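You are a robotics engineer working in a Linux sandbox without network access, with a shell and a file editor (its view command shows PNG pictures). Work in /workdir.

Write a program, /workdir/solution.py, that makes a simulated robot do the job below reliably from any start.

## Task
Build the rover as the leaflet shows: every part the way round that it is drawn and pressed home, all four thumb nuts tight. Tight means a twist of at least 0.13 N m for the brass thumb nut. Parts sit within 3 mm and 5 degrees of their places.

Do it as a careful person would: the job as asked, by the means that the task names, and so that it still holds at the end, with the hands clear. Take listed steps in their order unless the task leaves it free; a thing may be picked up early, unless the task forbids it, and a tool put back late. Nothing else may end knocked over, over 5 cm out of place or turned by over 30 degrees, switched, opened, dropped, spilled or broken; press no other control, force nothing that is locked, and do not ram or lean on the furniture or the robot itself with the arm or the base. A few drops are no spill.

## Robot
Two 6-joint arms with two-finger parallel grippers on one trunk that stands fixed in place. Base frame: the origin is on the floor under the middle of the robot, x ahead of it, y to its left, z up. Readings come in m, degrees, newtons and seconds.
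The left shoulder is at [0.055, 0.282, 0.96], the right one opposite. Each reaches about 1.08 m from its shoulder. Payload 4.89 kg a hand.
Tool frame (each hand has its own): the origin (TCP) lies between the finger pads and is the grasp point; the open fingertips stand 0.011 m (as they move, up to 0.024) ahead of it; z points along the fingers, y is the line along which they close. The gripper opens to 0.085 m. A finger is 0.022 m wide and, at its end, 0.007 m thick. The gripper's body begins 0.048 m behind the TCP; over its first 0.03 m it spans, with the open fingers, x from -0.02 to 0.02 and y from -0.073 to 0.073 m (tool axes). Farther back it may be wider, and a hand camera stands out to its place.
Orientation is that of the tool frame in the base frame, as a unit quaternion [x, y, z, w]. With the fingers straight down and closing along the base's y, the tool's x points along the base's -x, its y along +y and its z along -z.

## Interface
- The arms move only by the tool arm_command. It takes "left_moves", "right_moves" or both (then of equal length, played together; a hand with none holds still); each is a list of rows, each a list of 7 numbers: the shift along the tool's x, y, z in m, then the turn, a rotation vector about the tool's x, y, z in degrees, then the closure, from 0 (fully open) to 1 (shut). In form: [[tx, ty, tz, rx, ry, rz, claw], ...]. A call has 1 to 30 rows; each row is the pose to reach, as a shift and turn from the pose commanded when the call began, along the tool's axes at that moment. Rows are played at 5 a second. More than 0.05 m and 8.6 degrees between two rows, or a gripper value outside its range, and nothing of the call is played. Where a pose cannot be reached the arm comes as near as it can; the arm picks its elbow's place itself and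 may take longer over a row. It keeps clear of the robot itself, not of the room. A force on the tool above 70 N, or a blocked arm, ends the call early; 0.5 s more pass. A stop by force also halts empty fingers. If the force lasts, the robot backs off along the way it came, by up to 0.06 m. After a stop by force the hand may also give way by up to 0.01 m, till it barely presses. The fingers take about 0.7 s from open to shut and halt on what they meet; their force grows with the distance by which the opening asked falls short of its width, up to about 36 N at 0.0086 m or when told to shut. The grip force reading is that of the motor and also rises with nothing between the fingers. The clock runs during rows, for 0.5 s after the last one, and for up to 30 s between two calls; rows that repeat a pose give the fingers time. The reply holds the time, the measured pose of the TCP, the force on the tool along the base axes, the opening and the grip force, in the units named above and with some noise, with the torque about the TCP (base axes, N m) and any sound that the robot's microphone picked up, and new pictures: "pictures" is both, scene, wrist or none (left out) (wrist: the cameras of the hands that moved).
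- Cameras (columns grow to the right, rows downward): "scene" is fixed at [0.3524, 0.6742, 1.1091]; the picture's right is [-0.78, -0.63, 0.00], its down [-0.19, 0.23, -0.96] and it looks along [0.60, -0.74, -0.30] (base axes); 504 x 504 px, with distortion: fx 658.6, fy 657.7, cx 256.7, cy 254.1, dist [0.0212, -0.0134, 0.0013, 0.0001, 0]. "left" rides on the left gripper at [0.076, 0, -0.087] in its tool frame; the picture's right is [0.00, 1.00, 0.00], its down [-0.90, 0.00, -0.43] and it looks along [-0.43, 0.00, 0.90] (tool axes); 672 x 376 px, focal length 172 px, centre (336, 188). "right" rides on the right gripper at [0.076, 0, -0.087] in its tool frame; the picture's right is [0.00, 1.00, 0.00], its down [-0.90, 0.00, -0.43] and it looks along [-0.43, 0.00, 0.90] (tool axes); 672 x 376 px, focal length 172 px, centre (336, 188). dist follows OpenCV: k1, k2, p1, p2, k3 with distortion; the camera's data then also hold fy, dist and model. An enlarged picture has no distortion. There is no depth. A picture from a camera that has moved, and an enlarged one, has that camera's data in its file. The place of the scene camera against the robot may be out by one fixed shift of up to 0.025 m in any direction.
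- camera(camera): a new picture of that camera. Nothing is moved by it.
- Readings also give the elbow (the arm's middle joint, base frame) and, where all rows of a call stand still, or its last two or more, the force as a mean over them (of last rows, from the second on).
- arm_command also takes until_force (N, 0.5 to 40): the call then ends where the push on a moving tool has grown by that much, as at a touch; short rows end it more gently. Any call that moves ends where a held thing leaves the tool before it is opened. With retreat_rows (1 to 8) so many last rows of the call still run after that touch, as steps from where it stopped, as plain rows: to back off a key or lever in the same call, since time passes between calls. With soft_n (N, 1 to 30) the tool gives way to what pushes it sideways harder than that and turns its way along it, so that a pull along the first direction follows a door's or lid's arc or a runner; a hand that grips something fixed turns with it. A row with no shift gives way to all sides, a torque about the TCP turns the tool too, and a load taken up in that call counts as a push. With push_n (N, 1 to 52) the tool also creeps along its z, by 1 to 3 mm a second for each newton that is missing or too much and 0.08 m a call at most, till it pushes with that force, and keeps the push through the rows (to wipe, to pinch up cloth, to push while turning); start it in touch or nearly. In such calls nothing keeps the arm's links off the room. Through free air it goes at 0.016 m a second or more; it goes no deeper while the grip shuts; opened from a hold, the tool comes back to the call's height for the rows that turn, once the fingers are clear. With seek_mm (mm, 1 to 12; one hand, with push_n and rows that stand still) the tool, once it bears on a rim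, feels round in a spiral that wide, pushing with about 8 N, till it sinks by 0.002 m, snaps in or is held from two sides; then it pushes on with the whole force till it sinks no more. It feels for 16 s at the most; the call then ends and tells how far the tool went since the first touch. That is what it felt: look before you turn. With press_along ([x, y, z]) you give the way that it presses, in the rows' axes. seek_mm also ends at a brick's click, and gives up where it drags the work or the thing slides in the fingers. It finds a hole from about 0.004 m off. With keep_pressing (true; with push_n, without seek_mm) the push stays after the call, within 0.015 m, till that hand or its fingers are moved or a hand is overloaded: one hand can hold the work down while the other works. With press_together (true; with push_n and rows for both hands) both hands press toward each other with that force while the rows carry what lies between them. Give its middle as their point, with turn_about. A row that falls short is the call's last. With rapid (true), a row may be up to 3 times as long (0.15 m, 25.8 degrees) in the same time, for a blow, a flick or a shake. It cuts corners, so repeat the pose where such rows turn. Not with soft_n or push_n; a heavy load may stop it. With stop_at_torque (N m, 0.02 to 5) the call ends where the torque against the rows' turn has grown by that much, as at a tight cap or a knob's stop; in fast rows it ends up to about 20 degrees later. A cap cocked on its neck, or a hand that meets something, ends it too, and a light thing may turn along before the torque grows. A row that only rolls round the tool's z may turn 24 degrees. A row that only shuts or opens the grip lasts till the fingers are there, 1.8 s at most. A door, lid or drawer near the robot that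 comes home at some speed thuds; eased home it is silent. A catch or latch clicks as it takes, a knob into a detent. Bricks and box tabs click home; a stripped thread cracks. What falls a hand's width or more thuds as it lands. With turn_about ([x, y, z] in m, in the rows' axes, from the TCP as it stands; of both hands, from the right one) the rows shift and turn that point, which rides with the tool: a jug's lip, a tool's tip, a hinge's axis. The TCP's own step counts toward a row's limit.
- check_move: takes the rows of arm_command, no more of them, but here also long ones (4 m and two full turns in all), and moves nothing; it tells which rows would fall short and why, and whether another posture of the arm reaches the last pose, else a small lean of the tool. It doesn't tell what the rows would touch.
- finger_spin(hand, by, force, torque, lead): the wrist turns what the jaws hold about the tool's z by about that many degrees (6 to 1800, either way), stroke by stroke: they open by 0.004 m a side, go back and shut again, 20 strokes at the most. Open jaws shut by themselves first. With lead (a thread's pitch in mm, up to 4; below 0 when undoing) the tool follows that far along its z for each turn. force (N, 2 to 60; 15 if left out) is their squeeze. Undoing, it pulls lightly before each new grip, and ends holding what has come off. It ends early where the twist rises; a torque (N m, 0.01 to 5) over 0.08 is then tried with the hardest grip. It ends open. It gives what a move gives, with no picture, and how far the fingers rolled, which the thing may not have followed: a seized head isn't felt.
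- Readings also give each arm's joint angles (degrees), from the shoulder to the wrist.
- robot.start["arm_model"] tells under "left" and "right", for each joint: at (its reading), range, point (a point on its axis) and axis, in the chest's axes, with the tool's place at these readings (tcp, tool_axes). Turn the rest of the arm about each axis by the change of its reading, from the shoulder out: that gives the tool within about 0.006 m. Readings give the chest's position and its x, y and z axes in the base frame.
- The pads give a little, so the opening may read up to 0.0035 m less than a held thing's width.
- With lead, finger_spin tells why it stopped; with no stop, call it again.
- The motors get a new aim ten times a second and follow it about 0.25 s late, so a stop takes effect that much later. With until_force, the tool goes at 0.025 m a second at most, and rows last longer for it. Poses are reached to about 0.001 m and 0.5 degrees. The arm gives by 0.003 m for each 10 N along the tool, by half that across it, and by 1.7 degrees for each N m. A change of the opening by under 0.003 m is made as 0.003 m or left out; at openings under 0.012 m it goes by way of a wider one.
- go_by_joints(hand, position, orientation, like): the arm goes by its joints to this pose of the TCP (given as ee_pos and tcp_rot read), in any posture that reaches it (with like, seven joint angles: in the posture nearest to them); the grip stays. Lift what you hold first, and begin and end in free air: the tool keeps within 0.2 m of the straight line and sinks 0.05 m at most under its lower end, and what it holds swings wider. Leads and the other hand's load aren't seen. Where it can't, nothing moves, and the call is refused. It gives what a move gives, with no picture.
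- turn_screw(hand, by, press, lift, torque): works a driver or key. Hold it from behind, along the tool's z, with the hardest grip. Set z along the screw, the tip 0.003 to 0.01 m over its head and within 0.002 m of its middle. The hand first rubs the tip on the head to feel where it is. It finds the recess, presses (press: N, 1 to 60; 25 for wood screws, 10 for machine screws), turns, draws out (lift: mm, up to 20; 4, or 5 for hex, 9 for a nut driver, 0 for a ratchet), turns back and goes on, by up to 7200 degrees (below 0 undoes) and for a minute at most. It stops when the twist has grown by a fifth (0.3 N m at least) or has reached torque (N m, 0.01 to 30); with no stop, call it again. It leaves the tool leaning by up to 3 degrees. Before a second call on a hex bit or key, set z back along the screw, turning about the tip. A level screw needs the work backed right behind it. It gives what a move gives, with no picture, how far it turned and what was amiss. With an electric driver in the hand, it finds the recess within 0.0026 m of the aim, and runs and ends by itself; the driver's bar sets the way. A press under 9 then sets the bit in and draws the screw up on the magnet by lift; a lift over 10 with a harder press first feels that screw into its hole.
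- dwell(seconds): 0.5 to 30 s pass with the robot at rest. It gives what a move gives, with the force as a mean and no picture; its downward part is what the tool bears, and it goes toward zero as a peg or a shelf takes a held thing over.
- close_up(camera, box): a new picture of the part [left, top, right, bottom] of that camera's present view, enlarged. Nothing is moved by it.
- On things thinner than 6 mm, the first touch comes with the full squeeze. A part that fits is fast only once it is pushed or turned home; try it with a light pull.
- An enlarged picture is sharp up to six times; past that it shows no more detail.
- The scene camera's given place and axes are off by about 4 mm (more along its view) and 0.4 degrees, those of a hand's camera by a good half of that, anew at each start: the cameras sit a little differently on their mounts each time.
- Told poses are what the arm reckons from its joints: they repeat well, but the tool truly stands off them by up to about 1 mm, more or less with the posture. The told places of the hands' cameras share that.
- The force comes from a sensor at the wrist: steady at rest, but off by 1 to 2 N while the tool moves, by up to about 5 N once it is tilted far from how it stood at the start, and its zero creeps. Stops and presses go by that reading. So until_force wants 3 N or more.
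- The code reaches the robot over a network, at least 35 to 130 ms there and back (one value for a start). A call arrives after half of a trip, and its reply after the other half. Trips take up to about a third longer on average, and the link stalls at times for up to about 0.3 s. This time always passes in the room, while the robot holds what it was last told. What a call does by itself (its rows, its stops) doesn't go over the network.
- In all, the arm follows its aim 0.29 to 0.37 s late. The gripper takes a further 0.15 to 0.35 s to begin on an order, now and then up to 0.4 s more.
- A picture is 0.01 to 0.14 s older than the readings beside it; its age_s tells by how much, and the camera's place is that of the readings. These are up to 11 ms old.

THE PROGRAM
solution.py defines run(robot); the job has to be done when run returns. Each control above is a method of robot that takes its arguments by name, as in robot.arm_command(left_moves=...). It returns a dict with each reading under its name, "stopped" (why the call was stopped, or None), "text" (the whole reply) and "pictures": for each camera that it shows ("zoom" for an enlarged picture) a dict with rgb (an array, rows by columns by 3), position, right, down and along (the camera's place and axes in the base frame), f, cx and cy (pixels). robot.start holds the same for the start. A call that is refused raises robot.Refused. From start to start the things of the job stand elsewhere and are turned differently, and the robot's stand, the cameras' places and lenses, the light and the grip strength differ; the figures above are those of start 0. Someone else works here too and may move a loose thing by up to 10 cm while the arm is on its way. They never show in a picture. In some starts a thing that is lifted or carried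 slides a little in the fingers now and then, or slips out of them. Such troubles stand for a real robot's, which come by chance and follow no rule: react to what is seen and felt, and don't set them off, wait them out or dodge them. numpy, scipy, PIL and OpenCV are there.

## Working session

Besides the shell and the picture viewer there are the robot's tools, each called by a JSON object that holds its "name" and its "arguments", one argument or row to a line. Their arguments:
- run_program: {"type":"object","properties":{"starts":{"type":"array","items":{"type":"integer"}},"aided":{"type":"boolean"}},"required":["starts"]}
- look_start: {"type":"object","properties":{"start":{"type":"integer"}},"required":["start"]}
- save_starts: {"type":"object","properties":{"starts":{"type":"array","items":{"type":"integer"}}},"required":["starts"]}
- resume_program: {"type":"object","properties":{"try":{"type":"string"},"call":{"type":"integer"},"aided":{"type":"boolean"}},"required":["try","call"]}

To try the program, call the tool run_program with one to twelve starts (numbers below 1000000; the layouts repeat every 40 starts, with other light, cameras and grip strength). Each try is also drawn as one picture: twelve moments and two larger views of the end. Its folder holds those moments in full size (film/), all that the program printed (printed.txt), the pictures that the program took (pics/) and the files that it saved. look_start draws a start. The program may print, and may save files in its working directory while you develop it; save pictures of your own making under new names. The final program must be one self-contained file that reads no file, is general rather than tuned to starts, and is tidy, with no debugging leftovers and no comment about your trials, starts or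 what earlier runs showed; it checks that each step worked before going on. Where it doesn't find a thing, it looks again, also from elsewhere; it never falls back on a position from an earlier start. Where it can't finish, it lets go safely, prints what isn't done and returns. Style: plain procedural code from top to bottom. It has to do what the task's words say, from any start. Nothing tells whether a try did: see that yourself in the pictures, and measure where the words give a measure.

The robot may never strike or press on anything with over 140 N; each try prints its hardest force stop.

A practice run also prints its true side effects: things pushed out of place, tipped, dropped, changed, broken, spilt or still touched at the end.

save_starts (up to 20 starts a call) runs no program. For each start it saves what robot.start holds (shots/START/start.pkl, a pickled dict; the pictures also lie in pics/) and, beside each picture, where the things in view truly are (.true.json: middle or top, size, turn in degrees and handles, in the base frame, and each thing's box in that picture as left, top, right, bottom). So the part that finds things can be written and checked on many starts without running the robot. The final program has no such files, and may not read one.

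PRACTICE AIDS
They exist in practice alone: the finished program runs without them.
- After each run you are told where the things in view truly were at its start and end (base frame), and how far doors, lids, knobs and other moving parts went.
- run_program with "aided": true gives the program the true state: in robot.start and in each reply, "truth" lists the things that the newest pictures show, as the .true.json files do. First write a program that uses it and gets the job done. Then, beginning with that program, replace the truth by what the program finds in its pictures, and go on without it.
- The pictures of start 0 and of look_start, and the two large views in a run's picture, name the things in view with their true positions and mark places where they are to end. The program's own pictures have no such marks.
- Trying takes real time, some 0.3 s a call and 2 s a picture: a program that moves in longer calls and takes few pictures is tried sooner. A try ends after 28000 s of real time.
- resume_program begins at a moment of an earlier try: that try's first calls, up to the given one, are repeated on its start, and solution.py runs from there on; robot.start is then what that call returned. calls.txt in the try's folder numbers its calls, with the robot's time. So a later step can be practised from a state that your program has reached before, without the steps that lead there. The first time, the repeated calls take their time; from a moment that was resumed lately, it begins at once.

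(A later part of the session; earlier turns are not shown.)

```bash
cd /workdir && cat src/d_vision.py src/e_finding.py
```

```text
# ---------------------------------------------------------------- fitting shapes to pictures

MOUNT = np.array([[0, -0.9024, -0.4308, 0.076], [1, 0, 0, 0], [0, -0.4308, 0.9024, -0.087], [0, 0, 0, 1.0]])
CORRECTION = {hand: np.eye(4) for hand in HANDS}

# Per colour: log red/green, log blue/green, log lightness, and how much that lightness varies.
PALETTE = {
    "red": (0.8, 0.0, 4.7, 9),
    "orange": (0.47, -0.55, 4.9, 9),
    "amber": (0.42, -0.9, 4.9, 9),
    "yellow": (0.16, -0.92, 5.0, 9),
    "brass": (0.14, -0.66, 5.0, 9),
    "blue": (-0.35, 0.55, 4.6, 9),
    "teal": (-0.62, 0.07, 5.0, 9),
    "tan": (0.15, -0.16, 5.1, 0.6),
    "white": (0.0, -0.01, 5.35, 0.45),
    "steel": (0.02, -0.03, 4.9, 9),
    "black": (-0.02, 0.04, 4.0, 0.5),
    "": (0.0, 0.0, 4.9, 9),
}
COLOURS = list(PALETTE)
TINTS = np.array(list(PALETTE.values()))[:, :3]
BLACK, NOTHING = COLOURS.index("black"), COLOURS.index("")
TABLE_TINT = np.array([-0.13, 0.11])
GLARE = 5.42


def lens(picture):
    """The camera's pose for a picture."""
    return picture["camera"] @ CORRECTION[picture["hand"]]


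def pixels(picture, points):
    """Where points, given in the camera's frame, fall in the picture."""
    return points[..., :2] / np.maximum(points[..., 2:], 0.005) * picture["f"] + picture["centre"]


def inside(picture, spots, border=3):
    return ((spots > border) & (spots < np.array(picture["rgb"].shape[1::-1]) - border)).all(-1)


def sample(image, spots):
    spots = (spots - 0.5).astype(np.float32)
    return cv2.remap(image, spots[..., 0], spots[..., 1], cv2.INTER_LINEAR, borderMode=cv2.BORDER_REPLICATE)


def tint(rgb):
    logs = np.log(rgb + np.float32(12))
    return np.stack([logs[..., 0] - logs[..., 1], logs[..., 2] - logs[..., 1], np.log(rgb.mean(-1) + np.float32(12))], -1)


def likeness(tints, colour):
    """How well tints suit a colour, from 0 to 1."""
    red, blue, light, spread = PALETTE[colour]
    strength = np.hypot(red, blue)
    off = (tints[..., :2] - [red, blue]) @ turn(Z, heading([red, blue]))[:2, :2]
    if strength > 0.4:
        off[..., 1] *= strength / np.maximum(strength + off[..., 0], strength)
        off[..., 0] = np.minimum(off[..., 0], 0)
    darker = tints[..., 2] - light
    darker = np.maximum(darker, 0) if colour == "black" else np.minimum(darker, 0)
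    widths = 0.06 + strength * np.array([0.25, 0.07])
    like = np.exp(-0.5 * (((off / widths) ** 2).sum(-1) + (darker / spread) ** 2))
    return np.maximum(like, 0.8 * (tints[..., 2] > GLARE)) if colour == "brass" else like


def outline(solids, eye, step):
    """Points on the edges that show from the eye: place, direction, and colour and facing on either side."""
    ends = np.vstack([solid["corners"][solid["edges"]] for solid in solids])
    sides = np.vstack([solid["sides"] for solid in solids])
    front = np.einsum("eij,ej->ei", sides, eye - ends[:, 0]) > 0
    ends = ends[(front[:, 0] != front[:, 1]) | (front[:, 0] & np.concatenate([solid["crisp"] for solid in solids]))]
    along = ends[:, 1] - ends[:, 0]
    total = np.concatenate([[0], np.cumsum(norm(np.cross(along, unit(ends[:, 0] - eye))))])
    place = np.interp(np.arange(step / 2, total[-1], step), total, np.arange(len(total)))
    edge = np.minimum(place.astype(int), len(ends) - 1)
    points, along = ends[edge, 0] + along[edge] * (place - edge)[:, None], unit(along[edge])
    across = unit(np.cross(points - eye, along))
    rays = unit(points - eye + across * np.array([-0.12, 0, 0.12])[:, None, None] * MM)
    depth, which, facing = (v.reshape(3, len(points), -1) for v in cast(solids, eye, rays.reshape(-1, 3)))
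    depth = np.minimum(depth[..., 0], 9.0)
    colour = np.array([COLOURS.index(solid["colour"]) for solid in solids] + [NOTHING])[which[::2, :, 0]]
    flush = (colour[0] == colour[1]) & ((facing[0] * facing[2]).sum(1) > 0.6) & (abs(depth[0] - depth[2]) < MM)
    shows = (depth[1] > norm(points - eye) - 0.2 * MM) & ~flush
    return points[shows], across[shows], colour.T[shows], facing[::2].swapaxes(0, 1)[shows]


def edges_in(picture, solids, pose, spacing):
    """The unhidden outline of solids at a pose, in the camera's frame, with the step in tint expected across it."""
    camera = lens(picture)
    to_camera = inv(camera) @ pose
    distance = np.median([norm(apply(to_camera, solid["middle"])) for solid in solids])
    points, across, colour, facing = outline(solids, inv(to_camera)[:3, 3], spacing * distance / picture["f"])
    points, across = apply(to_camera, points), across @ to_camera[:3, :3].T
    spots = pixels(picture, points)
    keep = inside(picture, spots) & (points[:, 2] > 0.02)
    for blocker, where in picture["blockers"]:
        seen_from = inv(where) @ camera
        for aside in (-0.7 * MM, 0.7 * MM):
            rays = unit(points[keep] + aside * across[keep]) @ seen_from[:3, :3].T
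            keep[keep] = cast(blocker, seen_from[:3, 3], rays)[0] > norm(points[keep]) + 0.3 * MM
    points, across, spots, colour, upward = points[keep], across[keep], spots[keep], colour[keep], facing[keep] @ pose[2, :3]
    step = TINTS[colour[:, 1]] - TINTS[colour[:, 0]]
    dark = colour == BLACK
    step[:, 2] = np.where(dark[:, 0] != dark[:, 1], 1.0 * dark[:, 0] - dark[:, 1], 0)
    alike = colour[:, 0] == colour[:, 1]
    step[alike, 2] = 0.7 * np.diff(np.maximum(upward[alike], 0))[:, 0]
    along = np.cross(across, points)
    tangent = unit(pixels(picture, points + 1e-3 * along) - spots)
    return {"points": points, "spots": spots, "normals": tangent[:, ::-1] * [-1, 1], "colour": colour, "step": step}


def profiles(picture, edges, reach):
    """Across each edge point: offsets in pixels, and how well a real edge there suits the expected one."""
    offsets = np.arange(-reach - 2, reach + 2.1, 0.5)
    spots = edges["spots"][:, None] + edges["normals"][:, None] * offsets[:, None]
    along = edges["normals"][:, None, ::-1] * [1, -1]
    rgb = sum(sample(picture["rgb"], spots + k * along) for k in (-1.5, 0, 1.5)) / 3
    slope = norm(rgb[:, 6:-2] - rgb[:, 2:-6]) / 2
    tints = tint(rgb)
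    step = tints[:, 8:] - tints[:, :-8]
    sure = np.clip(norm(edges["step"]) / 0.35, 0, 1)[:, None]
    step[..., 2] *= np.where(abs(edges["step"][:, 2:]) > 0.1, 1, 0.4)
    suits = np.clip(0.25 + 1.5 * (unit(step) * unit(edges["step"])[:, None]).sum(-1), 0.05, 1)
    suits = np.maximum(suits, 0.7 * (np.maximum(tints[:, 8:, 2], tints[:, :-8, 2]) > GLARE))
    peak = np.zeros(slope.shape)
    peak[:, 1:-1] = (slope[:, 1:-1] >= slope[:, :-2]) & (slope[:, 1:-1] > slope[:, 2:])
    bend = np.minimum(np.roll(slope, 1, 1) - 2 * slope + np.roll(slope, -1, 1), -1e-6)
    exact = offsets[4:-4] + 0.25 * np.clip((np.roll(slope, 1, 1) - np.roll(slope, -1, 1)) / bend, -1, 1)
    faint = np.maximum(slope - 0.8, 0)
    return exact, peak * faint / (faint + 3) * (sure * suits + (1 - sure) * 0.6)


def nudge(twist):
    """The pose for a small shift (m) and turn (radians)."""
    return shift(*twist[:3]) @ turn(twist[3:], np.degrees(1))


def carried(pose):
    """The matrix that carries a small shift and turn from a pose's own axes into those it is given in."""
    spin = pose[:3, :3]
    return np.block([[spin, np.cross(pose[:3, 3], spin.T).T], [np.zeros((3, 3)), spin]])


def edge_term(picture, solids, pose, reach, spacing=5):
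    """Edge candidates for a picture, and how each point's offset changes as the solids move before the camera."""
    edges = edges_in(picture, solids, pose, spacing)
    points, normals = edges["points"], edges["normals"]
    if len(points) < 5:
        return None
    depth = points[:, 2:]
    pull = np.hstack([normals, -(normals * points[:, :2]).sum(1, keepdims=True) / depth]) * picture["f"] / depth
    scale = max(1.0, reach * picture["f"] / np.median(depth))
    offsets, worth = profiles(picture, edges, int(min(max(scale, 3), 40)))
    return {"slopes": np.hstack([pull, np.cross(points, pull)]), "offsets": offsets, "worth": worth, "scale": scale}


def best_step(terms, stiffness, rest):
    """Robust least squares: the unknowns that bring the edge points onto edges, held toward rest by stiffness."""
    step = np.zeros(len(rest))
    for narrow in (0.7, 0.5, 0.35, 0.25, 0.2):
        weights, pulls = stiffness.copy(), stiffness @ (rest - step)
        for term in terms:
            width = max(term["scale"] * narrow, 0.9)
            gaps = term["offsets"] - (term["slopes"] @ step)[:, None]
            worth = term["worth"] * np.exp(-0.5 * (gaps / width) ** 2)
            best = np.arange(len(gaps)), worth.argmax(1)
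            weighed = term["slopes"].T * worth[best] / width**2 * 0.3
            weights += weighed @ term["slopes"]
            pulls += weighed @ gaps[best]
        step += np.linalg.solve(weights, pulls)
    return step


def fit(solids, pose, pictures, reaches=(4, 2, 1), spread=(20, 20, 20, 30, 30, 30), axes=None):
    """The pose, near the given one, at which the solids suit the pictures; spread (mm, degrees) is along axes."""
    axes = placed(np.eye(4) if axes is None else axes, pose[:3, 3])
    stiffness = np.diag(1 / (np.array(spread) * np.repeat([MM, np.radians(1)], 3)) ** 2)
    gone = np.zeros(6)
    for reach in reaches:
        terms = []
        for picture in pictures:
            term = edge_term(picture, solids, pose, reach * MM)
            if term:
                terms.append({**term, "slopes": term["slopes"] @ carried(inv(lens(picture)) @ axes)})
        step = best_step(terms, stiffness, -gone)
        pose, gone = axes @ nudge(step) @ inv(axes) @ pose, gone + step
        axes = placed(axes, pose[:3, 3])
    return pose


# ---------------------------------------------------------------- finding things

# What to look for: per kind its key colour, middle and radius (mm) of the patch of that colour, the axes that may point up.
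LOOKS = {
    "tan tray": ("tan", (0, 0, 5), 110, [Z]),
    "white tray": ("white", (0, 0, 5), 110, [Z]),
    "chassis": ("black", (0, 0, 17), 60, [Z]),
    "deck": ("teal", (0, 0, 3), 55, [Z]),
    "wheel": ("black", (0, 0, 0), 16, [Y, -Z, unit([0, 0.6, 1])]),
    "red motor": ("yellow", (0, 12, 14), 12, [Z, X, -X, -Z]),
    "blue motor": ("yellow", (0, 12, 14), 12, [Z, X, -X, -Z]),
    "battery": ("orange", (0, 6, 10), 14, [Z, X, -X]),
    "board": ("red", (0, 0, 1), 22, [Z, -Z, unit([0.65, 0, 1]), unit([-0.65, 0, 1])]),
    "bumper": ("red", (0, 0, 5), 14, [Z, Y, -Z, unit([0, 1, 0.8])]),
    "sensor": ("blue", (0, -5, 14), 12, [-Y, unit([0, -1, -0.7]), unit([0, -1, 0.5]), Y, Z]),
    "lamp": ("amber", (0, 0, 12), 8, [Y, Z]),
    "nut": ("brass", (0, 0, 7), 9, [Z, -Z, unit([0, 0.55, 1])]),
    "spacer": ("white", (0, 0, 0), 8, [Y]),
}
ROUND = ("wheel", "spacer", "nut", "lamp")
COUNT = {kind: {"wheel": 2, "spacer": 4, "nut": 4}.get(kind, 1) for kind in SHAPES}
LEVEL = ("tan tray", "white tray", "chassis", "leaflet")
SURE = {kind: 0.1 if kind in LEVEL else {"board": 0.18, "spacer": 0.3, "nut": 0.28}.get(kind, 0.25) for kind in SHAPES}
FREE, FLAT = (20, 20, 20, 30, 30, 30), (20, 20, 0.001, 0.001, 0.001, 30)


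@functools.cache
def corners_of(kind):
    points = np.vstack([solid["corners"] for solid in SHAPES[kind]])
    return points[ConvexHull(points).vertices]


def middle_of(kind):
    return (corners_of(kind).min(0) + corners_of(kind).max(0)) / 2


def size_of(kind):
    return norm(corners_of(kind) - middle_of(kind)).max()


def foot(kind, pose):
    return apply(pose, corners_of(kind))[:, 2].min()


def floor_at(things, point):
    """The height of the table, or of the floor of the tray that lies at a point."""
    trays = [apply(inv(thing["pose"]), point) for thing in things if "tray" in thing["kind"]]
    return TABLE + 0.005 * any((abs(spot[:2]) < [0.11, 0.14]).all() for spot in trays)


def along_sight(picture, point, height):
    """The point at a height that the picture shows in the same place."""
    eye = lens(picture)[:3, 3]
    return eye + (point - eye) * (height - eye[2]) / (point[2] - eye[2])


def level_grid(middle, half, cell):
    """Points of a level grid, indexed [x, y]."""
    counts = np.round(np.broadcast_to(half, 2) / cell)
    x, y = np.meshgrid(*(np.arange(-n, n + 1) * cell for n in counts), indexing="ij")
    return middle + np.stack([x, y, 0 * x], -1)


def tints_at(picture, points):
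    """The picture's tints where it shows these points, and whether it does."""
    spots = pixels(picture, apply(inv(lens(picture)), points))
    return tint(sample(picture["rgb"], spots)), inside(picture, spots)


def balance(picture):
    """Log gains for red, green and blue that give the table top its own tint."""
    tints, shown = tints_at(picture, level_grid([0.8, 0, TABLE], (0.2, 0.6), 0.005))
    tints = tints[shown & (tints[..., 2] > 4.5)][:, :2]
    bluish = tints[:, 1] - tints[:, 0]
    usual = np.median(tints[bluish > np.median(bluish)], 0)
    for _ in range(5):
        usual = np.median(tints[norm(tints - usual) < 0.05], 0)
    return 1.1 * np.insert(TABLE_TINT - usual, 1, 0).astype(np.float32)


def balanced(rgb, gains):
    """The picture with the gains applied, but less so where it is nearly white."""
    return rgb * np.exp(gains * np.clip((255 - rgb.mean(-1, keepdims=True)) / 50, 0, 1))


def patches(picture, colour, radius, area):
    """Points where the picture shows a patch of a colour of about that radius, within an area (middle, half size)."""
    cell = max(radius / 8, MM)
    grid = level_grid(area[0], area[1], cell)
    tints, shown = tints_at(picture, grid)
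    like = (likeness(tints, colour) * shown).astype(np.float32)
    blur = [cv2.GaussianBlur(like, (0, 0), k * radius / cell) for k in (0.6, 1.8)]
    stands_out = blur[0] - blur[1]
    peak = (stands_out == ndimage.maximum_filter(stands_out, int(2 * radius / cell) + 1)) & (stands_out > 0.12)
    return grid[peak]


def rings(picture, area, known):
    """Poses of standing spacers, told by their tops: a bright ring round a dark hole."""
    grid = level_grid([*area[0][:2], TABLE + 0.0305], area[1], 0.7 * MM)
    tints, shown = tints_at(picture, grid)
    light = cv2.GaussianBlur(tints[..., 2], (0, 0), 1)
    around = [np.roll(light, (round(6.7 * np.cos(a)), round(6.7 * np.sin(a))), (0, 1)) for a in np.arange(12) * np.pi / 6]
    depth = (np.min(around, 0) - light) * shown * (np.min(around, 0) > 4.9)
    tops = grid[(depth == ndimage.maximum_filter(depth, 9)) & (depth > 0.3)]
    return [shift(*along_sight(picture, top, floor_at(known, top) + 0.028) - 0.014 * Z) for top in tops]


def stereo(kind, picture, point, pictures):
    """The point on a picture's line of sight at which all pictures show a kind's colour best."""
    colour, _, radius, _ = LOOKS[kind]
    points = np.array([along_sight(picture, point, TABLE + height) for height in np.arange(0.005, 0.09, 0.002)])
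    patch = level_grid(np.zeros(3), radius * MM, radius * MM / 3).reshape(-1, 3)
    return points[sum(likeness(tints_at(other, points[:, None] + patch)[0], colour).mean(1) for other in pictures).argmax()]


def all_ways_up(kind):
    heights, around = np.linspace(-1, 1, 50), 2.4 * np.arange(50)
    ups = np.stack([np.sqrt(1 - heights**2) * np.cos(around), np.sqrt(1 - heights**2) * np.sin(around), heights], 1)
    return [turn(X, tilt)[2, :3] for tilt in range(0, 181, 15)] if kind in ROUND else ups


def match(kind, picture, point, floor=None):
    """The poses near a point whose colours suit the picture best, each with its score; on a floor, or else any way up."""
    key, ups = LOOKS[kind][1], LOOKS[kind][3] if floor else all_ways_up(kind)
    solids = SHAPES[kind]
    eye, cell, slack = lens(picture)[:3, 3], max(size_of(kind) / 13, 0.9 * MM), 5
    grid = level_grid(point, 17 * cell, cell)
    tints, shown = tints_at(picture, level_grid(point, (17 + slack) * cell, cell / 2))
    names = sorted({solid["colour"] for solid in solids} - {"", "steel"})
    like = np.stack([np.where(shown, likeness(tints, name), 0.3) for name in names], -1).astype(np.float32)
    like = np.atleast_3d(cv2.GaussianBlur(like, (3, 3), 1))[::2, ::2]
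    labels = np.array([solid["colour"] for solid in solids] + ["-"])
    found = []
    for up in ups:
        rest = swing(up, Z)
        height = point[2] - apply(rest, key)[2] * MM
        if floor:
            height = TABLE if kind in LEVEL else floor + 0.01 * (kind == "deck") - foot(kind, rest)
        scored = []
        yaws = range(-120, -50, 10) if "tray" in kind else range(0, 360, 10)
        for yaw in [0] if kind in ROUND and abs(up[2]) == 1 else yaws:
            pose = turn(Z, yaw) @ rest
            lever = apply(pose, np.array(key) * MM)
            pose = placed(pose, along_sight(picture, point, height + lever[2]) - lever)
            rays = unit(grid - eye).reshape(-1, 3) @ pose[:3, :3]
            seen = labels[cast(solids, apply(inv(pose), eye), rays)[1]].reshape(grid.shape[:2])
            masks = np.stack([seen == name for name in names], -1)
            areas = masks.sum((0, 1))
            rim = np.atleast_3d(cv2.dilate(masks.astype(np.uint8), np.ones((5, 5)))) * ~masks
            weights = (masks / (areas + 1e-9) - 0.7 * rim / (rim.sum((0, 1)) + 1e-9)) * np.sqrt(areas) / np.sqrt(areas).sum()
            scores = cv2.matchTemplate(like, weights.astype(np.float32), cv2.TM_CCORR)
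            offset = (np.array(np.unravel_index(scores.argmax(), scores.shape)) - slack) * cell
            scored.append((scores.max(), shift(*offset) @ pose))
        found.append(max(scored, key=lambda entry: entry[0]))
    return found


def agreement(solids, pose, pictures):
    """How well the pictures bear out solids at a pose: the share of their outline with a fitting edge and colours."""
    total, count, seen = 0.0, 8.0, {}
    for picture in pictures:
        edges = edges_in(picture, solids, pose, 4)
        if len(edges["spots"]) < 5:
            continue
        slack = max(1.0, 0.5 * MM * picture["f"] / np.median(edges["points"][:, 2]))
        offsets, worth = profiles(picture, edges, int(2 * slack))
        good = (worth * np.exp(-0.5 * (offsets / slack) ** 2)).max(1)
        sides = tint(sample(picture["rgb"], edges["spots"][:, None] + (slack + 2) * edges["normals"][:, None] * [[-1], [1]]))
        for index in set(edges["colour"].ravel()) - {NOTHING, COLOURS.index("steel")}:
            here = edges["colour"] == index
            like = np.sqrt(likeness(sides, COLOURS[index]))
            good *= np.where(here, 0.4 + 0.6 * like, 1).prod(1)
            if here.sum() > 8 and (index != BLACK or len(solids) < 5):
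                seen[index] = max(seen.get(index, 0), like[here].mean())
        weight = np.where(edges["colour"][:, 0] == edges["colour"][:, 1], 0.3, 1.0)
        total, count = total + good @ weight, count + weight.sum()
    return total / count * min(1.0, 0.4 + 1.5 * min(seen.values(), default=1))


def showing(pictures, point):
    """The pictures that show a point, of the one hand that sees it best."""
    shown = [p for p in pictures if inside(p, pixels(p, apply(inv(lens(p)), point)), 10)]
    views = [[p for p in shown if p["hand"] == hand] for hand in HANDS]
    return max(views, key=lambda some: sum(norm(lens(p)[:3, 3] - point) ** -3 for p in some))


def settle_on(kind, pose, pictures, known=()):
    """A thing, fitted to the pictures from a guessed pose, with a score for how well they bear it out."""
    pictures = showing(pictures, pose[:3, 3])
    wide = min(size_of(kind) / MM / 7, 12)
    pose = fit(SHAPES[kind], pose, pictures, (wide + 0.5,), FLAT)
    pose = fit(SHAPES[kind], pose, pictures, (wide + 0.5, wide / 2 + 1, 1.5, 1), FLAT if kind in LEVEL else FREE)
    sunk = max(0.0, floor_at(known, pose[:3, 3]) - 2 * MM - foot(kind, pose)) * (kind not in LEVEL + ("deck",))
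    return {"kind": kind, "pose": pose, "score": agreement(SHAPES[kind], pose, pictures) - 20 * sunk}


def explained(things, picture, point, colour):
    """Whether a known thing accounts for a patch of colour at a point."""
    eye = lens(picture)[:3, 3]
    for thing in things:
        solids, back = SHAPES[thing["kind"]], inv(thing["pose"])
        which = cast(solids, apply(back, eye), unit(point - eye)[None] @ back[:3, :3].T)[1][0]
        if which >= 0 and "tray" not in thing["kind"] and (thing["kind"] == "leaflet" or solids[which]["colour"] == colour):
            return True
    return False


def overlap(a, b):
    """Whether the middle of one of two things lies within the box of the other."""
    for one, other in ((a, b), (b, a)):
        point, box = apply(inv(other["pose"]) @ one["pose"], middle_of(one["kind"])), corners_of(other["kind"])
        if not {a["kind"], b["kind"]} & {"deck", *LEVEL} and (point > box.min(0)).all() and (point < box.max(0)).all():
            return True
    return False


def guesses_for(kind, pictures, area, known, tumbled):
    """Rough poses for a kind of thing, the most promising first."""
    colour, _, radius, _ = LOOKS[kind]
    guesses = []
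    for picture in pictures:
        for point in patches(picture, colour, radius * MM, area):
            if explained(known, picture, point, colour):
                continue
            place = (stereo(kind, picture, point, pictures), None) if tumbled else (point, floor_at(known, point))
            guesses += [guess for guess in match(kind, picture, *place) if guess[0] > 0.2]
        if kind == "spacer":
            guesses += [(1, pose) for pose in rings(picture, area, known)]
    if COUNT[kind] > 1 or tumbled:
        reach, spread = ((5, 3), FREE) if tumbled else ((2,), FLAT)
        guesses = sorted(guesses, key=lambda guess: -guess[0])[: 60 if tumbled else None]
        guesses = [(0, fit(SHAPES[kind], pose, showing(pictures, pose[:3, 3]), reach, spread)) for _, pose in guesses]
        guesses = [(agreement(SHAPES[kind], pose, showing(pictures, pose[:3, 3])), pose) for _, pose in guesses]
    return [pose for _, pose in sorted(guesses, key=lambda guess: -guess[0])]


def discover(kind, pictures, area, known, wanted, tumbled=False):
    """Up to so many things of a kind that the pictures show within an area, apart from the known things."""
    tried = []
    for pose in guesses_for(kind, pictures, area, known, tumbled):
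        alike = (norm((pose - old)[:3, 3]) < 0.3 * size_of(kind) and angle(pose[2, :3], old[2, :3]) < 10 for old in tried)
        if len(tried) < 6 + 5 * wanted and not any(alike):
            tried.append(pose)
    found = [settle_on(kind, pose, pictures, known) for pose in tried]
    chosen = []
    for thing in sorted(found, key=lambda thing: -thing["score"]):
        if len(chosen) < wanted and thing["score"] > SURE[kind] and not any(overlap(thing, other) for other in known + chosen):
            chosen.append(thing)
    return chosen


def find_leaflet(tray, pictures):
    """The leaflet stands behind the tan tray and to its left."""
    guesses = [shift(*tray[:3, 3]) @ shift(x, y) @ turn(Z, yaw) for x in (0.18, 0.21) for y in (0.22, 0.26, 0.3) for yaw in (-5, 5)]
    return max((settle_on("leaflet", pose, pictures) for pose in guesses), key=lambda thing: thing["score"])


def calibrate(hand, thing, pictures):
    """Fits a level thing and the place of a hand's camera on its mount together."""
    spread = np.r_[FLAT, [2] * 3, [0.25] * 3] * np.tile(np.repeat([MM, np.radians(1)], 3), 2)
    for reach in (8, 6, 4, 3, 2, 1.5, 1):
        axes = shift(*thing["pose"][:3, 3])
        terms = []
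        for picture in pictures:
            term = edge_term(picture, SHAPES[thing["kind"]], thing["pose"], reach * MM)
            if term:
                terms.append({**term, "slopes": np.hstack([term["slopes"] @ carried(inv(lens(picture)) @ axes), -term["slopes"]])})
        off = np.r_[np.zeros(6), CORRECTION[hand][:3, 3], np.radians(rotvec(CORRECTION[hand]))]
        step = best_step(terms, np.diag(1 / spread**2), -off)
        thing["pose"] = axes @ nudge(step[:6]) @ inv(axes) @ thing["pose"]
        CORRECTION[hand] = CORRECTION[hand] @ nudge(step[6:])
```

```bash
cd /workdir && cat src/f_planning.py src/g_motion.py
```

```text
# ---------------------------------------------------------------- room to move

GROUND_CORNER, GROUND_CELLS = np.array([0.35, -0.65]), np.array([950, 1300])
MARGINS = np.array([0, 1.5, 3, 5, 8, 12], np.float32)
PARKING = {hand: placed(tool_down(0), [0.36, 0.36 * SIDE[hand], 1.1]) for hand in HANDS}
BENCH = {"middle": np.array([0.75, 0, TABLE]), "half width": 1.0}  # narrowed once the trays are found
CHANCE = np.random.default_rng(0)


def cells(points):
    index = np.clip(np.rint((points[..., :2] - GROUND_CORNER) / MM).astype(int), 0, GROUND_CELLS - 1)
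    return index[..., 0], index[..., 1]


def ground_of(things):
    """Height maps of the table with these things on it, widened by each margin and by the size of the arm's joints."""
    heights = np.full(GROUND_CELLS, TABLE, np.float32)
    for thing in things:
        for solid in moved(SHAPES[thing["kind"]], thing["pose"]):
            (x0, x1), (y0, y1) = cells(np.array([solid["corners"].min(0), solid["corners"].max(0)]))
            spots = np.mgrid[x0 : x1 + 1, y0 : y1 + 1].transpose(1, 2, 0) * MM + GROUND_CORNER
            upward = solid["normals"][:, 2] + 1e-9
            levels = (solid["offsets"] - spots @ solid["normals"][:, :2].T) / upward
            top, bottom = levels[..., upward > 0].min(-1), levels[..., upward < 0].max(-1)
            window = heights[x0 : x1 + 1, y0 : y1 + 1]
            np.maximum(window, np.where(top >= bottom, top, 0), out=window)
    discs = [(np.hypot(*np.mgrid[-int(r) : int(r) + 1, -int(r) : int(r) + 1]) <= r).astype(np.uint8) for r in MARGINS]
    return np.stack([cv2.dilate(heights, disc) for disc in discs + [np.ones((101, 101), np.uint8)]], -1)


def clearance(ground, poses, points, upward=1.0):
    """For each pose, the least room (mm, up to the last margin) round these points; room under them counts upward times."""
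    rooms = np.full(len(poses), MARGINS[-1])
    for first in range(0, len(poses), 500):
        spots = apply(poses[first : first + 500], points)
        x, y = cells(spots)
        near = np.nonzero(spots[..., 2] - ground[x, y, -2] < MARGINS[-1] * MM)
        over = (spots[near][:, 2:] - ground[x[near], y[near], :-1]) / MM
        np.minimum.at(rooms, first + near[0], np.minimum(upward * over, MARGINS).max(1))
    return rooms


@functools.cache
def gripper_points(width, gap):
    """Points on the fingertips and on the rest of the gripper, opened by a gap on either side of a width (mm)."""
    opening = min(round(width + 2 * gap), 85)
    solids = moved(gripper_shape(opening), shift(0, 0, (fingertip(width) - fingertip(opening)) * MM))
    tips = skin(solids[:4], 3 * MM)
    rest = np.vstack([skin(solids[2:-5], 7 * MM), skin(solids[-5:], 12 * MM)])
    return tips[tips[:, 2] > (fingertip(width) - 24) * MM], rest[rest[:, 2] < (fingertip(width) - 24) * MM]


def crowding(ground, tools, width, gap=2.5):
    """How cramped the gripper is at each pose; infinite where it would touch something."""
    tips, rest = gripper_points(width, gap)
    room = clearance(ground, tools, tips, 2.0)
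    cost = np.where(room > 1.2, 3 / np.maximum(room, 1), np.inf)
    room = clearance(ground, tools[cost < np.inf], rest)
    cost[cost < np.inf] += np.where(room > 3.5, 8 / np.maximum(room, 1), np.inf)
    return cost


def strain(ground, hand, tools, slack=0.0):
    """How awkward each pose is for an arm; infinite where it is out of reach or the wrist would touch something."""
    arm = posture(hand, tools)
    joints = arm["joints"]
    aside = SIDE[hand] * (joints[..., 1] - BENCH["middle"][1])
    free = joints[..., 2] - ground[(*cells(joints), -1)] > 0.065 - 0.005 * slack
    free &= (aside > -0.3 - 0.05 * slack) & (aside < BENCH["half width"] + 0.015 * slack)
    free &= norm((joints - PARKING[OTHER[hand]][:3, 3])[..., :2]) > 0.25 - 0.04 * slack
    able = (arm["stretch"] < 0.803 + 0.009 * slack) & (arm["stretch"] > 0.25)
    able &= (abs(arm["yaw"]) < 62 + 4 * slack) & (abs(arm["roll"]) < 168 + 8 * slack)
    cost = (np.maximum(arm["stretch"] - 0.74, 0) / 0.06) ** 2 + 0.5 * (arm["roll"] / 160) ** 2 + np.maximum(-aside[..., 0], 0) / 0.25
    return np.where(able & free.all(-1), cost, np.inf)


# ---------------------------------------------------------------- choosing grasps

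# Per kind: the axis that the fingers close along, the width there and the middle of the hold (mm).
GRIPS = {
    "chassis": [(X, 32, (0, -12, 20)), (Y, 54, (0, -26, 20))],
    "bumper": [(Y, 15, (0, 0, 6)), (Z, 18, (0, 0, 3)), (Z, 18, (14, 0, 3)), (Z, 18, (-14, 0, 3))],
    "battery": [(X, 26, (0, 0, 8.5)), (Z, 17, (0, 0, 8.5)), (Y, 48, (0, 0, 8.5))],
    "red motor": [(X, 19, (0, 6, 11)), (X, 19, (0, 22, 11)), (Z, 22.5, (0, 8, 11)), (Y, 66, (0, 0, 11))],
    "wheel": [(X, 56, (0, 0, 0))],
    "spacer": [(X, 12.9, (0, 0, 0)), (X, 12.9, (0, 0, 8)), (X, 12.9, (0, 0, -8))],
    "deck": [(X, 17.4, (0, -2, 9)), (Y, 45.4, (0, -6, 9))],
    "nut": [(X, 19.8, (0, 0, 6.7))],
    "board": [(X, 42.2, (0, -2, 4)), (Y, 59, (0, -0.5, 2))],
    "lamp": [(X, 17.8, (0, 0, 6))],
    "sensor": [(X, 44.8, (0, -3, 14)), (Y, 13.5, (0, 1.5, 14))],
}
GRIPS["blue motor"] = GRIPS["red motor"]
# Per kind: the axes that may point up while it is put down to be taken anew.
RESTS = {"bumper": [Y, X, -X], "spacer": [Z, Y], "nut": [Z, Y], "lamp": [Y], "wheel": [Y, -Z], "sensor": [-Y, Y]}
RESTS.update({kind: [Z, X, -X] for kind in ("battery", "red motor", "blue motor")})
REGRASP = 6.0


def twins(kind, pose):
    """The poses at which a part looks and fits the same as at this one, beginning with its x axis level."""
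    if kind not in ROUND:
        return [pose, pose @ turn(Z, 180)] if kind == "bumper" else [pose]
    pose = pose @ turn(Z, heading(pose[2, :2]) + 90) if abs(pose[2, 2]) < 0.999 else pose
    ends = [pose, pose @ turn(X, 180)] if kind == "spacer" else [pose]
    return [end @ turn(Z, spun) for end in ends for spun in range(0, 360, 15)]


@functools.cache
def grasps_for(kind):
    """Ways to hold a part: tool poses in its frame, widths (mm) and how poor each hold is."""
    surface = skin(SHAPES[kind], 1.5 * MM)
    poses, widths, costs = [], [], []
    for axis, width, middle in GRIPS[kind]:
        second_best = 2.0 * (kind not in ("chassis", "bumper") and width != GRIPS[kind][0][1])
        tip, base = fingertip(width), shift(*np.array(middle) * MM) @ swing(Y, axis)
        points = apply(inv(base), surface) / MM
        points = points[norm(points) < 70]
        beyond = abs(points[:, 1]) - width / 2
        faces = [(abs(beyond) < 0.8) & (side * points[:, 1] > 0) & (norm(points[:, ::2]) < 11) for side in (-1, 1)]
        for tilt, aside, depth in itertools.product(range(0, 360, 15), (-6, 0, 6), (1.5, 3, 4.5, 7, 10)):
            local = turn(Y, tilt) @ shift(aside * MM, 0, (depth - tip) * MM)
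            x, _, z = abs(apply(inv(local), points * MM).T[0]) / MM, *apply(inv(local), points * MM).T[1:] / MM
            fingers = (x < 12) & ((beyond < 11) & (z < tip + 1.2) | (beyond < 17) & (z < tip - 5))
            links = (x < 19) & (beyond < 37) & (z < tip - 37)
            touched = (beyond > 0.8) & (fingers | links) | (x < 40) & (z < -44)
            cover = min(((x < 10.5) & (z < tip - 0.5))[face].mean() for face in faces)
            if cover > 0.35 and not touched.any():
                poses += [base @ local, base @ local @ turn(Z, 180)]
                widths += [width] * 2
                costs += [second_best + 3 * (1 - cover) ** 2 + abs(aside) / 15 + norm(np.array(middle) - middle_of(kind) / MM) / 40] * 2
    return np.array(poses), np.array(widths), np.array(costs)


def hold_costs(kind, poses, ground, leaning):
    """The cost of each grasp with each hand for a part at each pose; leaning is the tool's tilt that costs one."""
    grasps, widths, _ = grasps_for(kind)
    tools = np.array(poses)[:, None] @ grasps
    tilt = angle(tools[..., :3, 2], -Z)
    costs = np.full((2, *tilt.shape), np.inf)
    fair = (tilt < 61) & (abs(tools[..., 2, 1]) < 0.6)
    for index, hand in enumerate(HANDS):
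        raised = strain(ground, hand, shift(0, 0, 0.04) @ tools[fair], 0.8) < np.inf
        costs[index][fair] = np.where(raised, strain(ground, hand, tools[fair]), np.inf)
    for width in set(widths):
        these = (costs.min(0) < np.inf) & (widths == width)
        costs[:, these] += crowding(ground, tools[these], width)
    return (costs + (tilt / leaning) ** 2 + 3 * abs(tools[..., 2, 1])).transpose(1, 0, 2)


def way_stations(kind, things, ground, spins):
    """Poses with these orientations at which a part can be put down on free and level places, to be taken anew."""
    grid = level_grid(BENCH["middle"], (0.13, 0.38), 0.01).reshape(-1, 3)
    bumpy = cv2.Laplacian(ground[..., 0], cv2.CV_32F) != 0
    low, tall = (cv2.distanceTransform(np.uint8(~taken), cv2.DIST_L2, 3)[cells(grid)] * MM for taken in (bumpy, ground[..., 0] > 0.765))
    room = np.minimum(low - size_of(kind), 0.025) + 0.3 * np.minimum(tall, 0.12) - 0.1 * np.maximum(grid[:, 0] - 0.7, 0)
    room[(low < min(size_of(kind) + 0.005, 0.05)) | (ground[(*cells(grid), 0)] > TABLE + 0.006)] = -np.inf
    poses = []
    for side in (-0.2, 0.2, 0, -0.1, 0.1):
        spot = grid[np.argmax(room - 0.25 * abs(grid[:, 1] - side))]
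        if room.max() > -np.inf:
            for spin, yaw in itertools.product(spins, range(0, 360, 30)):
                rest = placed(turn(Z, yaw) @ spin, 0)
                middle = apply(rest, middle_of(kind))
                poses.append(shift(*spot[:2] - middle[:2], floor_at(things, spot) - foot(kind, rest)) @ rest)
        room[norm(grid - spot) < 0.08] = -np.inf
    return poses


def next_move(thing, goals, things, dearness=0.0, variety=0.0):
    """The first pick and place on the easiest way to take a thing to one of the goals; variety shuffles the grasps."""
    kind = thing["kind"]
    others = [other for other in things if other is not thing]
    ground = ground_of(others)
    grasps, widths, poor = grasps_for(kind)
    poor = poor + variety * CHANCE.random(len(poor))
    starts = twins(kind, thing["pose"])
    taking = hold_costs(kind, starts, ground, 45) + poor
    leaving = hold_costs(kind, goals, ground, 30) + np.reshape(dearness, (-1, 1, 1))
    if kind == "nut":
        leaving[:, :, (norm(grasps[:, :2, 3]) > 0.1 * MM) | (grasps[:, 2, 2] > 0)] = np.inf
    targets = list(goals)
    if (taking.min(0) + leaving.min(0)).min() > 2 * REGRASP and kind != "chassis":
        stations = way_stations(kind, others, ground, [swing(up, Z) for up in RESTS.get(kind, [Z])])
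        holding = hold_costs(kind, stations, ground, 45) if stations else leaving[:0]
        direct = leaving
        for _ in range(3):
            onward = (holding + poor + leaving.min(0)).min((1, 2))
            leaving = np.vstack([direct, holding + onward[:, None, None] + REGRASP])
        targets += stations
    total = taking.min(0) + leaving.min(0)
    hand, grasp = np.unravel_index(total.argmin(), total.shape)
    if total[hand, grasp] == np.inf:
        return None
    target = leaving[:, hand, grasp].argmin()
    return {
        "hand": HANDS[hand],
        "from": starts[taking[:, hand, grasp].argmin()],
        "to": targets[target],
        "goal": target if target < len(goals) else None,
        "grasp": grasps[grasp],
        "width": widths[grasp],
        "cost": total[hand, grasp],
    }


# ---------------------------------------------------------------- the rover, as the leaflet has it


def seat(x, y, z, spin=np.eye(4)):
    return shift(x * MM, y * MM, z * MM) @ spin


# Per step: the kind of part, its seats in the chassis' frame, and how deep (mm) it goes into them.
STEPS = [
    ("battery", [seat(0, -26, 17)], 6),
    ("bumper", [seat(0, 76, 24)], 6),
    ("red motor", [seat(41, -26, 17)], 6),
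    ("blue motor", [seat(-41, -26, 17)], 6),
    ("wheel", [seat(side * 66, -6, 28.4, turn(Y, side * 90)) for side in (-1, 1)], 11),
    ("spacer", [seat(x, y, 31) for x, y in POSTS], 36),
    ("deck", [seat(0, -8, 45)], 8),
    ("nut", [seat(x, y, 48) for x, y in POSTS], 5),
    ("board", [seat(0, -14, 59)], 10),
    ("sensor", [seat(0, 62, 56)], 7),
    ("lamp", [seat(0, -72, 55)], 6),
]


def building_sites(chassis, things):
    """Poses for the chassis that leave room for the wheels and put it in easy reach, with their costs."""
    ground = ground_of([thing for thing in things if thing is not chassis])
    middle = BENCH["middle"]
    poses = [shift(*spot) @ turn(Z, yaw) for spot in level_grid(middle, (0.12, 0.08), 0.01).reshape(-1, 3) for yaw in range(-180, 1, 15)]
    poses = np.array([chassis["pose"]] + poses)
    footprint = level_grid([0, 0, 0.008], (0.054, 0.088), 0.006).reshape(-1, 3)
    footprint = np.vstack([footprint, level_grid([0, -0.006, 0.004], (0.096, 0.03), 0.006).reshape(-1, 3)])
    room = clearance(ground, poses, footprint, 20.0)
    costs = np.where(room > 1, 12 / np.maximum(room, 1), np.inf)
    costs += np.maximum(middle[0] - 0.15 - apply(poses, footprint)[..., 0].min(1), 0) / 0.01
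    costs += np.maximum(poses[:, 0, 3] - middle[0] + 0.02, 0) / 0.05
    for x, y in POSTS:
        tools = tool_down(0) + np.zeros((len(poses), 1, 1))
        tools[:, :3, 3] = apply(poses, np.array([x, y, 100]) * MM)
        left, right = (np.minimum(strain(ground, hand, tools), 3) for hand in HANDS)
        costs += 0.15 * left + 0.35 * right + 2 * (np.minimum(left, right) > 1)
    costs += np.maximum(-poses[:, 0, 1], 0) * 10
    costs[1:] += 1
    best = np.argsort(costs)[:60]
    return list(poses[best]), costs[best]


# ---------------------------------------------------------------- moving the arms

NOW = {}  # the robot and its latest readings
CLAW = {hand: 0.0 for hand in HANDS}
HELD = {hand: None for hand in HANDS}  # the part in each hand, with its pose in the tool's frame
GAINS = {hand: np.zeros(3, np.float32) for hand in HANDS}
THINGS = []  # all that is known to be on the table; the chassis stands for the rover as far as it is built
SOUNDS = []  # the snaps and pops of the catches, in the order heard
STILL = np.eye(4)


class Trouble(Exception):
    """An attempt that went wrong."""


def ask(control, **arguments):
    """Calls one of the robot's controls, keeps the readings and sees that no part has got away."""
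    try:
        NOW.update(getattr(NOW["robot"], control)(**arguments))
    except NOW["robot"].Refused as refusal:
        raise Trouble(f"the robot refused: {refusal}") from None
    SOUNDS.extend(re.findall("snap|pop", " ".join(re.findall("heard:.*", NOW["text"]))))
    for hand, load in HELD.items():
        if load and opening(hand) < load["width"] - 4:
            load["width"] = opening(hand)
            HELD[hand] = load if opening(hand) > 2 else None
            NOW["lost at"] = placed(tool(hand), [*tool(hand)[:2, 3], TABLE + 0.02])[:3, 3]
            raise Trouble(f"the {load['kind']} slipped in the fingers")
    return NOW["stopped"]


def tool(hand):
    pose = shift(*NOW[hand + "_ee_pos"])
    pose[:3, :3] = Rotation.from_quat(NOW[hand + "_tcp_rot"]).as_matrix()
    return pose


def opening(hand):
    return NOW[hand + "_opening"] / MM


def roll(hand):
    return float(posture(hand, tool(hand))["roll"])


def rows(hand, steps):
    return {hand + "_moves": [[*step[:3, 3].tolist(), *rotvec(step).tolist(), CLAW[hand]] for step in steps]}


def act(hand, steps, **options):
    """Plays steps that are given in the tool's frame; returns why they were stopped, if they were."""
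    return ask("arm_command", pictures="none", **rows(hand, steps), **options)


def play(paths, **options):
    """Moves hands together through their lists of poses; returns why they were stopped, if they were."""
    count = max(len(path) for path in paths.values())
    paths = {hand: [tool(hand), *path, *path[-1:] * (count - len(path))] for hand, path in paths.items()}
    for first in range(0, count, 30):
        moves = {}
        for hand, path in paths.items():
            moves.update(rows(hand, inv(path[first]) @ np.array(path[first + 1 : first + 31])))
        if ask("arm_command", pictures="none", **moves, **options):
            break
    return NOW["stopped"]


def grip(hand, width):
    """Sets the fingers to a width in mm; zero shuts them with full force."""
    CLAW[hand] = closure(width)
    act(hand, [STILL])


def sweep(hand, start, end, step, degrees=8.0, eased=False):
    """Poses on the straight way to the end, with the wrist rolling the way round that it can."""
    change = inv(start) @ end
    tip = swing(Z, change[:3, 2])
    twist = heading((inv(tip) @ change)[:3, 0])
    twist += 360 * round((posture(hand, end)["roll"] - posture(hand, start)["roll"] - twist) / 360)
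    length = max(norm(change[:3, 3]) / step, np.hypot(norm(rotvec(tip)), twist) / degrees)
    shares = np.linspace(0, 1, int(np.ceil(length * (1.5 if eased else 1) + 0.01)) + 1)[1:]
    shares = shares**2 * (3 - 2 * shares) if eased else shares
    return [placed(start @ turn(rotvec(tip), s) @ turn(Z, twist * s), apply(start, s * change[:3, 3])) for s in shares]


def outer_points(hand):
    """Points that bound the gripper and what it holds."""
    points = [solid["corners"] for solid in gripper_shape(85) + gripper_shape(0)[:2]]
    if HELD[hand]:
        points.append(apply(HELD[hand]["pose"], corners_of(HELD[hand]["kind"])))
    return np.vstack(points)


def airspace():
    """Height maps of what the arms must pass over on their way: the leaflet, and all else up to the tallest thing."""
    tops = [apply(thing["pose"], corners_of(thing["kind"]))[:, 2].max() for thing in THINGS if thing["kind"] != "leaflet"]
    return NOW["leaflet"], max([TABLE + 0.06, *tops]) + 0.015


def aloft(hand, tools):
    """Whether the arm can take each of these poses, well clear of all things."""
    ground, roof = airspace()
    spots = apply(np.array(tools), outer_points(hand))
    clear = (spots[..., 2] > np.maximum(ground[(*cells(spots), -1)] - 0.04, roof)).all(1)
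    return clear & (strain(ground, hand, np.array(tools), 1.0) < np.inf)


def route(hand, goal):
    """Rapid rows to a pose: up, across at a safe height and down."""
    start = tool(hand)
    shoulder = np.array([0.06, 0.42 * SIDE[hand], 0])
    for rise, reach in sorted(itertools.product(np.arange(0.8, 1.15, 0.01), np.arange(1.1, 0.6, -0.03)), key=lambda p: p[0] - p[1]):
        ends = []
        for pose in (start, goal):
            out = (pose[:3, 3] - shoulder) * [1, 1, 0]
            ends.append(placed(pose, shoulder + unit(out) * min(norm(out), reach) + Z * max(pose[2, 3], rise)))
        if aloft(hand, ends).all() and aloft(hand, sweep(hand, *ends, 0.04, 15)).all():
            break
    else:
        raise Trouble("no clear way for the arm")
    path = []
    for a, b, step in ((start, ends[0], 0.04), (*ends, 0.06 if HELD[hand] else 0.12), (ends[1], goal, 0.04)):
        if abs(a - b).max() > 1e-4:
            path += sweep(hand, a, b, step, 24, eased=True)
    return path + [goal]


def travel(**goals):
    """Takes hands to poses through free air; a hand that isn't named gets out of the way, one given None stays."""
    for hand in HANDS:
        if hand not in goals and norm((tool(hand) - PARKING[hand])[:3, 3]) > 0.03:
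            goals[hand] = PARKING[hand]
    goals = {hand: goal for hand, goal in goals.items() if goal is not None}
    stopped = play({hand: route(hand, goal) for hand, goal in goals.items()}, rapid=True)
    if stopped or any(norm((tool(hand) - goal)[:3, 3]) > 0.012 for hand, goal in goals.items()):
        raise Trouble("the arm did not get there")


def glide(hand, goal, step=0.02, **options):
    """A short, straight move."""
    return play({hand: sweep(hand, tool(hand), goal, step)}, **options)


def feel_along(hand, poses, force):
    """Goes slowly through poses, till the tool touches something with a force."""
    starts = [tool(hand), *poses]
    return play({hand: [pose for a, b in zip(starts, poses) for pose in sweep(hand, a, b, 0.005, 3)]}, until_force=force)


# ---------------------------------------------------------------- looking


def picture_of(hand, box):
    """An enlarged picture of a part of a hand camera's view."""
    shot = NOW["robot"].close_up(camera=hand, box=[float(side) for side in box])["pictures"]["zoom"]
    return {
        "hand": hand,
        "camera": tool(hand) @ MOUNT,
        "f": shot["f"],
        "centre": np.array([shot["cx"], shot["cy"]]),
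        "rgb": balanced(cv2.GaussianBlur(shot["rgb"].astype(np.float32), (0, 0), 0.7), GAINS[hand]),
        "blockers": [(gripper_shape(round(opening(hand))), tool(hand))],
    }


def snap(hand, point, radius):
    """An enlarged picture of what lies within a radius of a point."""
    seen = apply(inv(tool(hand) @ MOUNT), point)
    whole = np.array([336, 188])
    half = whole * np.clip(172 * radius / seen[2] / 188, 1 / 6, 1)
    middle = np.clip(whole + 172 * seen[:2] / seen[2], half, 2 * whole - half)
    return picture_of(hand, [*middle - half, *middle + half])


def panorama(hand):
    """Four enlarged pictures of the view above the fingers, joined into one."""
    def joined(a, b, axis):
        gain = np.sqrt(np.median((a.take(-1, axis) + 1) / (b.take(0, axis) + 1)))
        return np.concatenate([a / gain, b * gain], axis)

    tiles = [picture_of(hand, [u, v, u + 192, v + 107]) for v in (0, 107) for u in (144, 336)]
    a, b, c, d = (tile["rgb"] for tile in tiles)
    return {**tiles[0], "rgb": joined(joined(a, b, 1), joined(c, d, 1), 0)}


def views_of(hand, point, radius, count, distance=0.2):
    """Pictures of a place from several sides."""
    toward = heading(point - [0.06, 0.42 * SIDE[hand], 0])
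    tools = np.array([tool_down(yaw, lean, toward) for lean in (0, 12, 24, 36) for yaw in range(0, 360, 15)])
    tools = np.array([placed(pose, point - apply(pose @ MOUNT, far * Z)) for far in (distance, distance + 0.05) for pose in tools])
    sights, rolls = (tools @ MOUNT)[:, :3, 2], posture(hand, tools)["roll"]
    costs = np.where(aloft(hand, tools), strain(NOW["leaflet"], hand, tools), np.inf) + angle(tools[:, :3, 2], -Z) / 30
    costs += np.maximum(angle(sights, -Z) - 35, 0) / 10 + (norm(tools[:, :3, 3] - point) - distance) / 0.03
    if costs.min() == np.inf:
        raise Trouble("the place is out of reach")
    CLAW[hand] = CLAW[hand] if HELD[hand] else 0.0
    pictures = []
    for _ in range(count):
        best = np.argmin(costs + abs(rolls - roll(hand)) / 200)
        costs += np.maximum(44 - angle(sights, sights[best]), 0) / 6
        travel(**{hand: tools[best]})
        pictures.append(snap(hand, point, radius))
    return pictures
```

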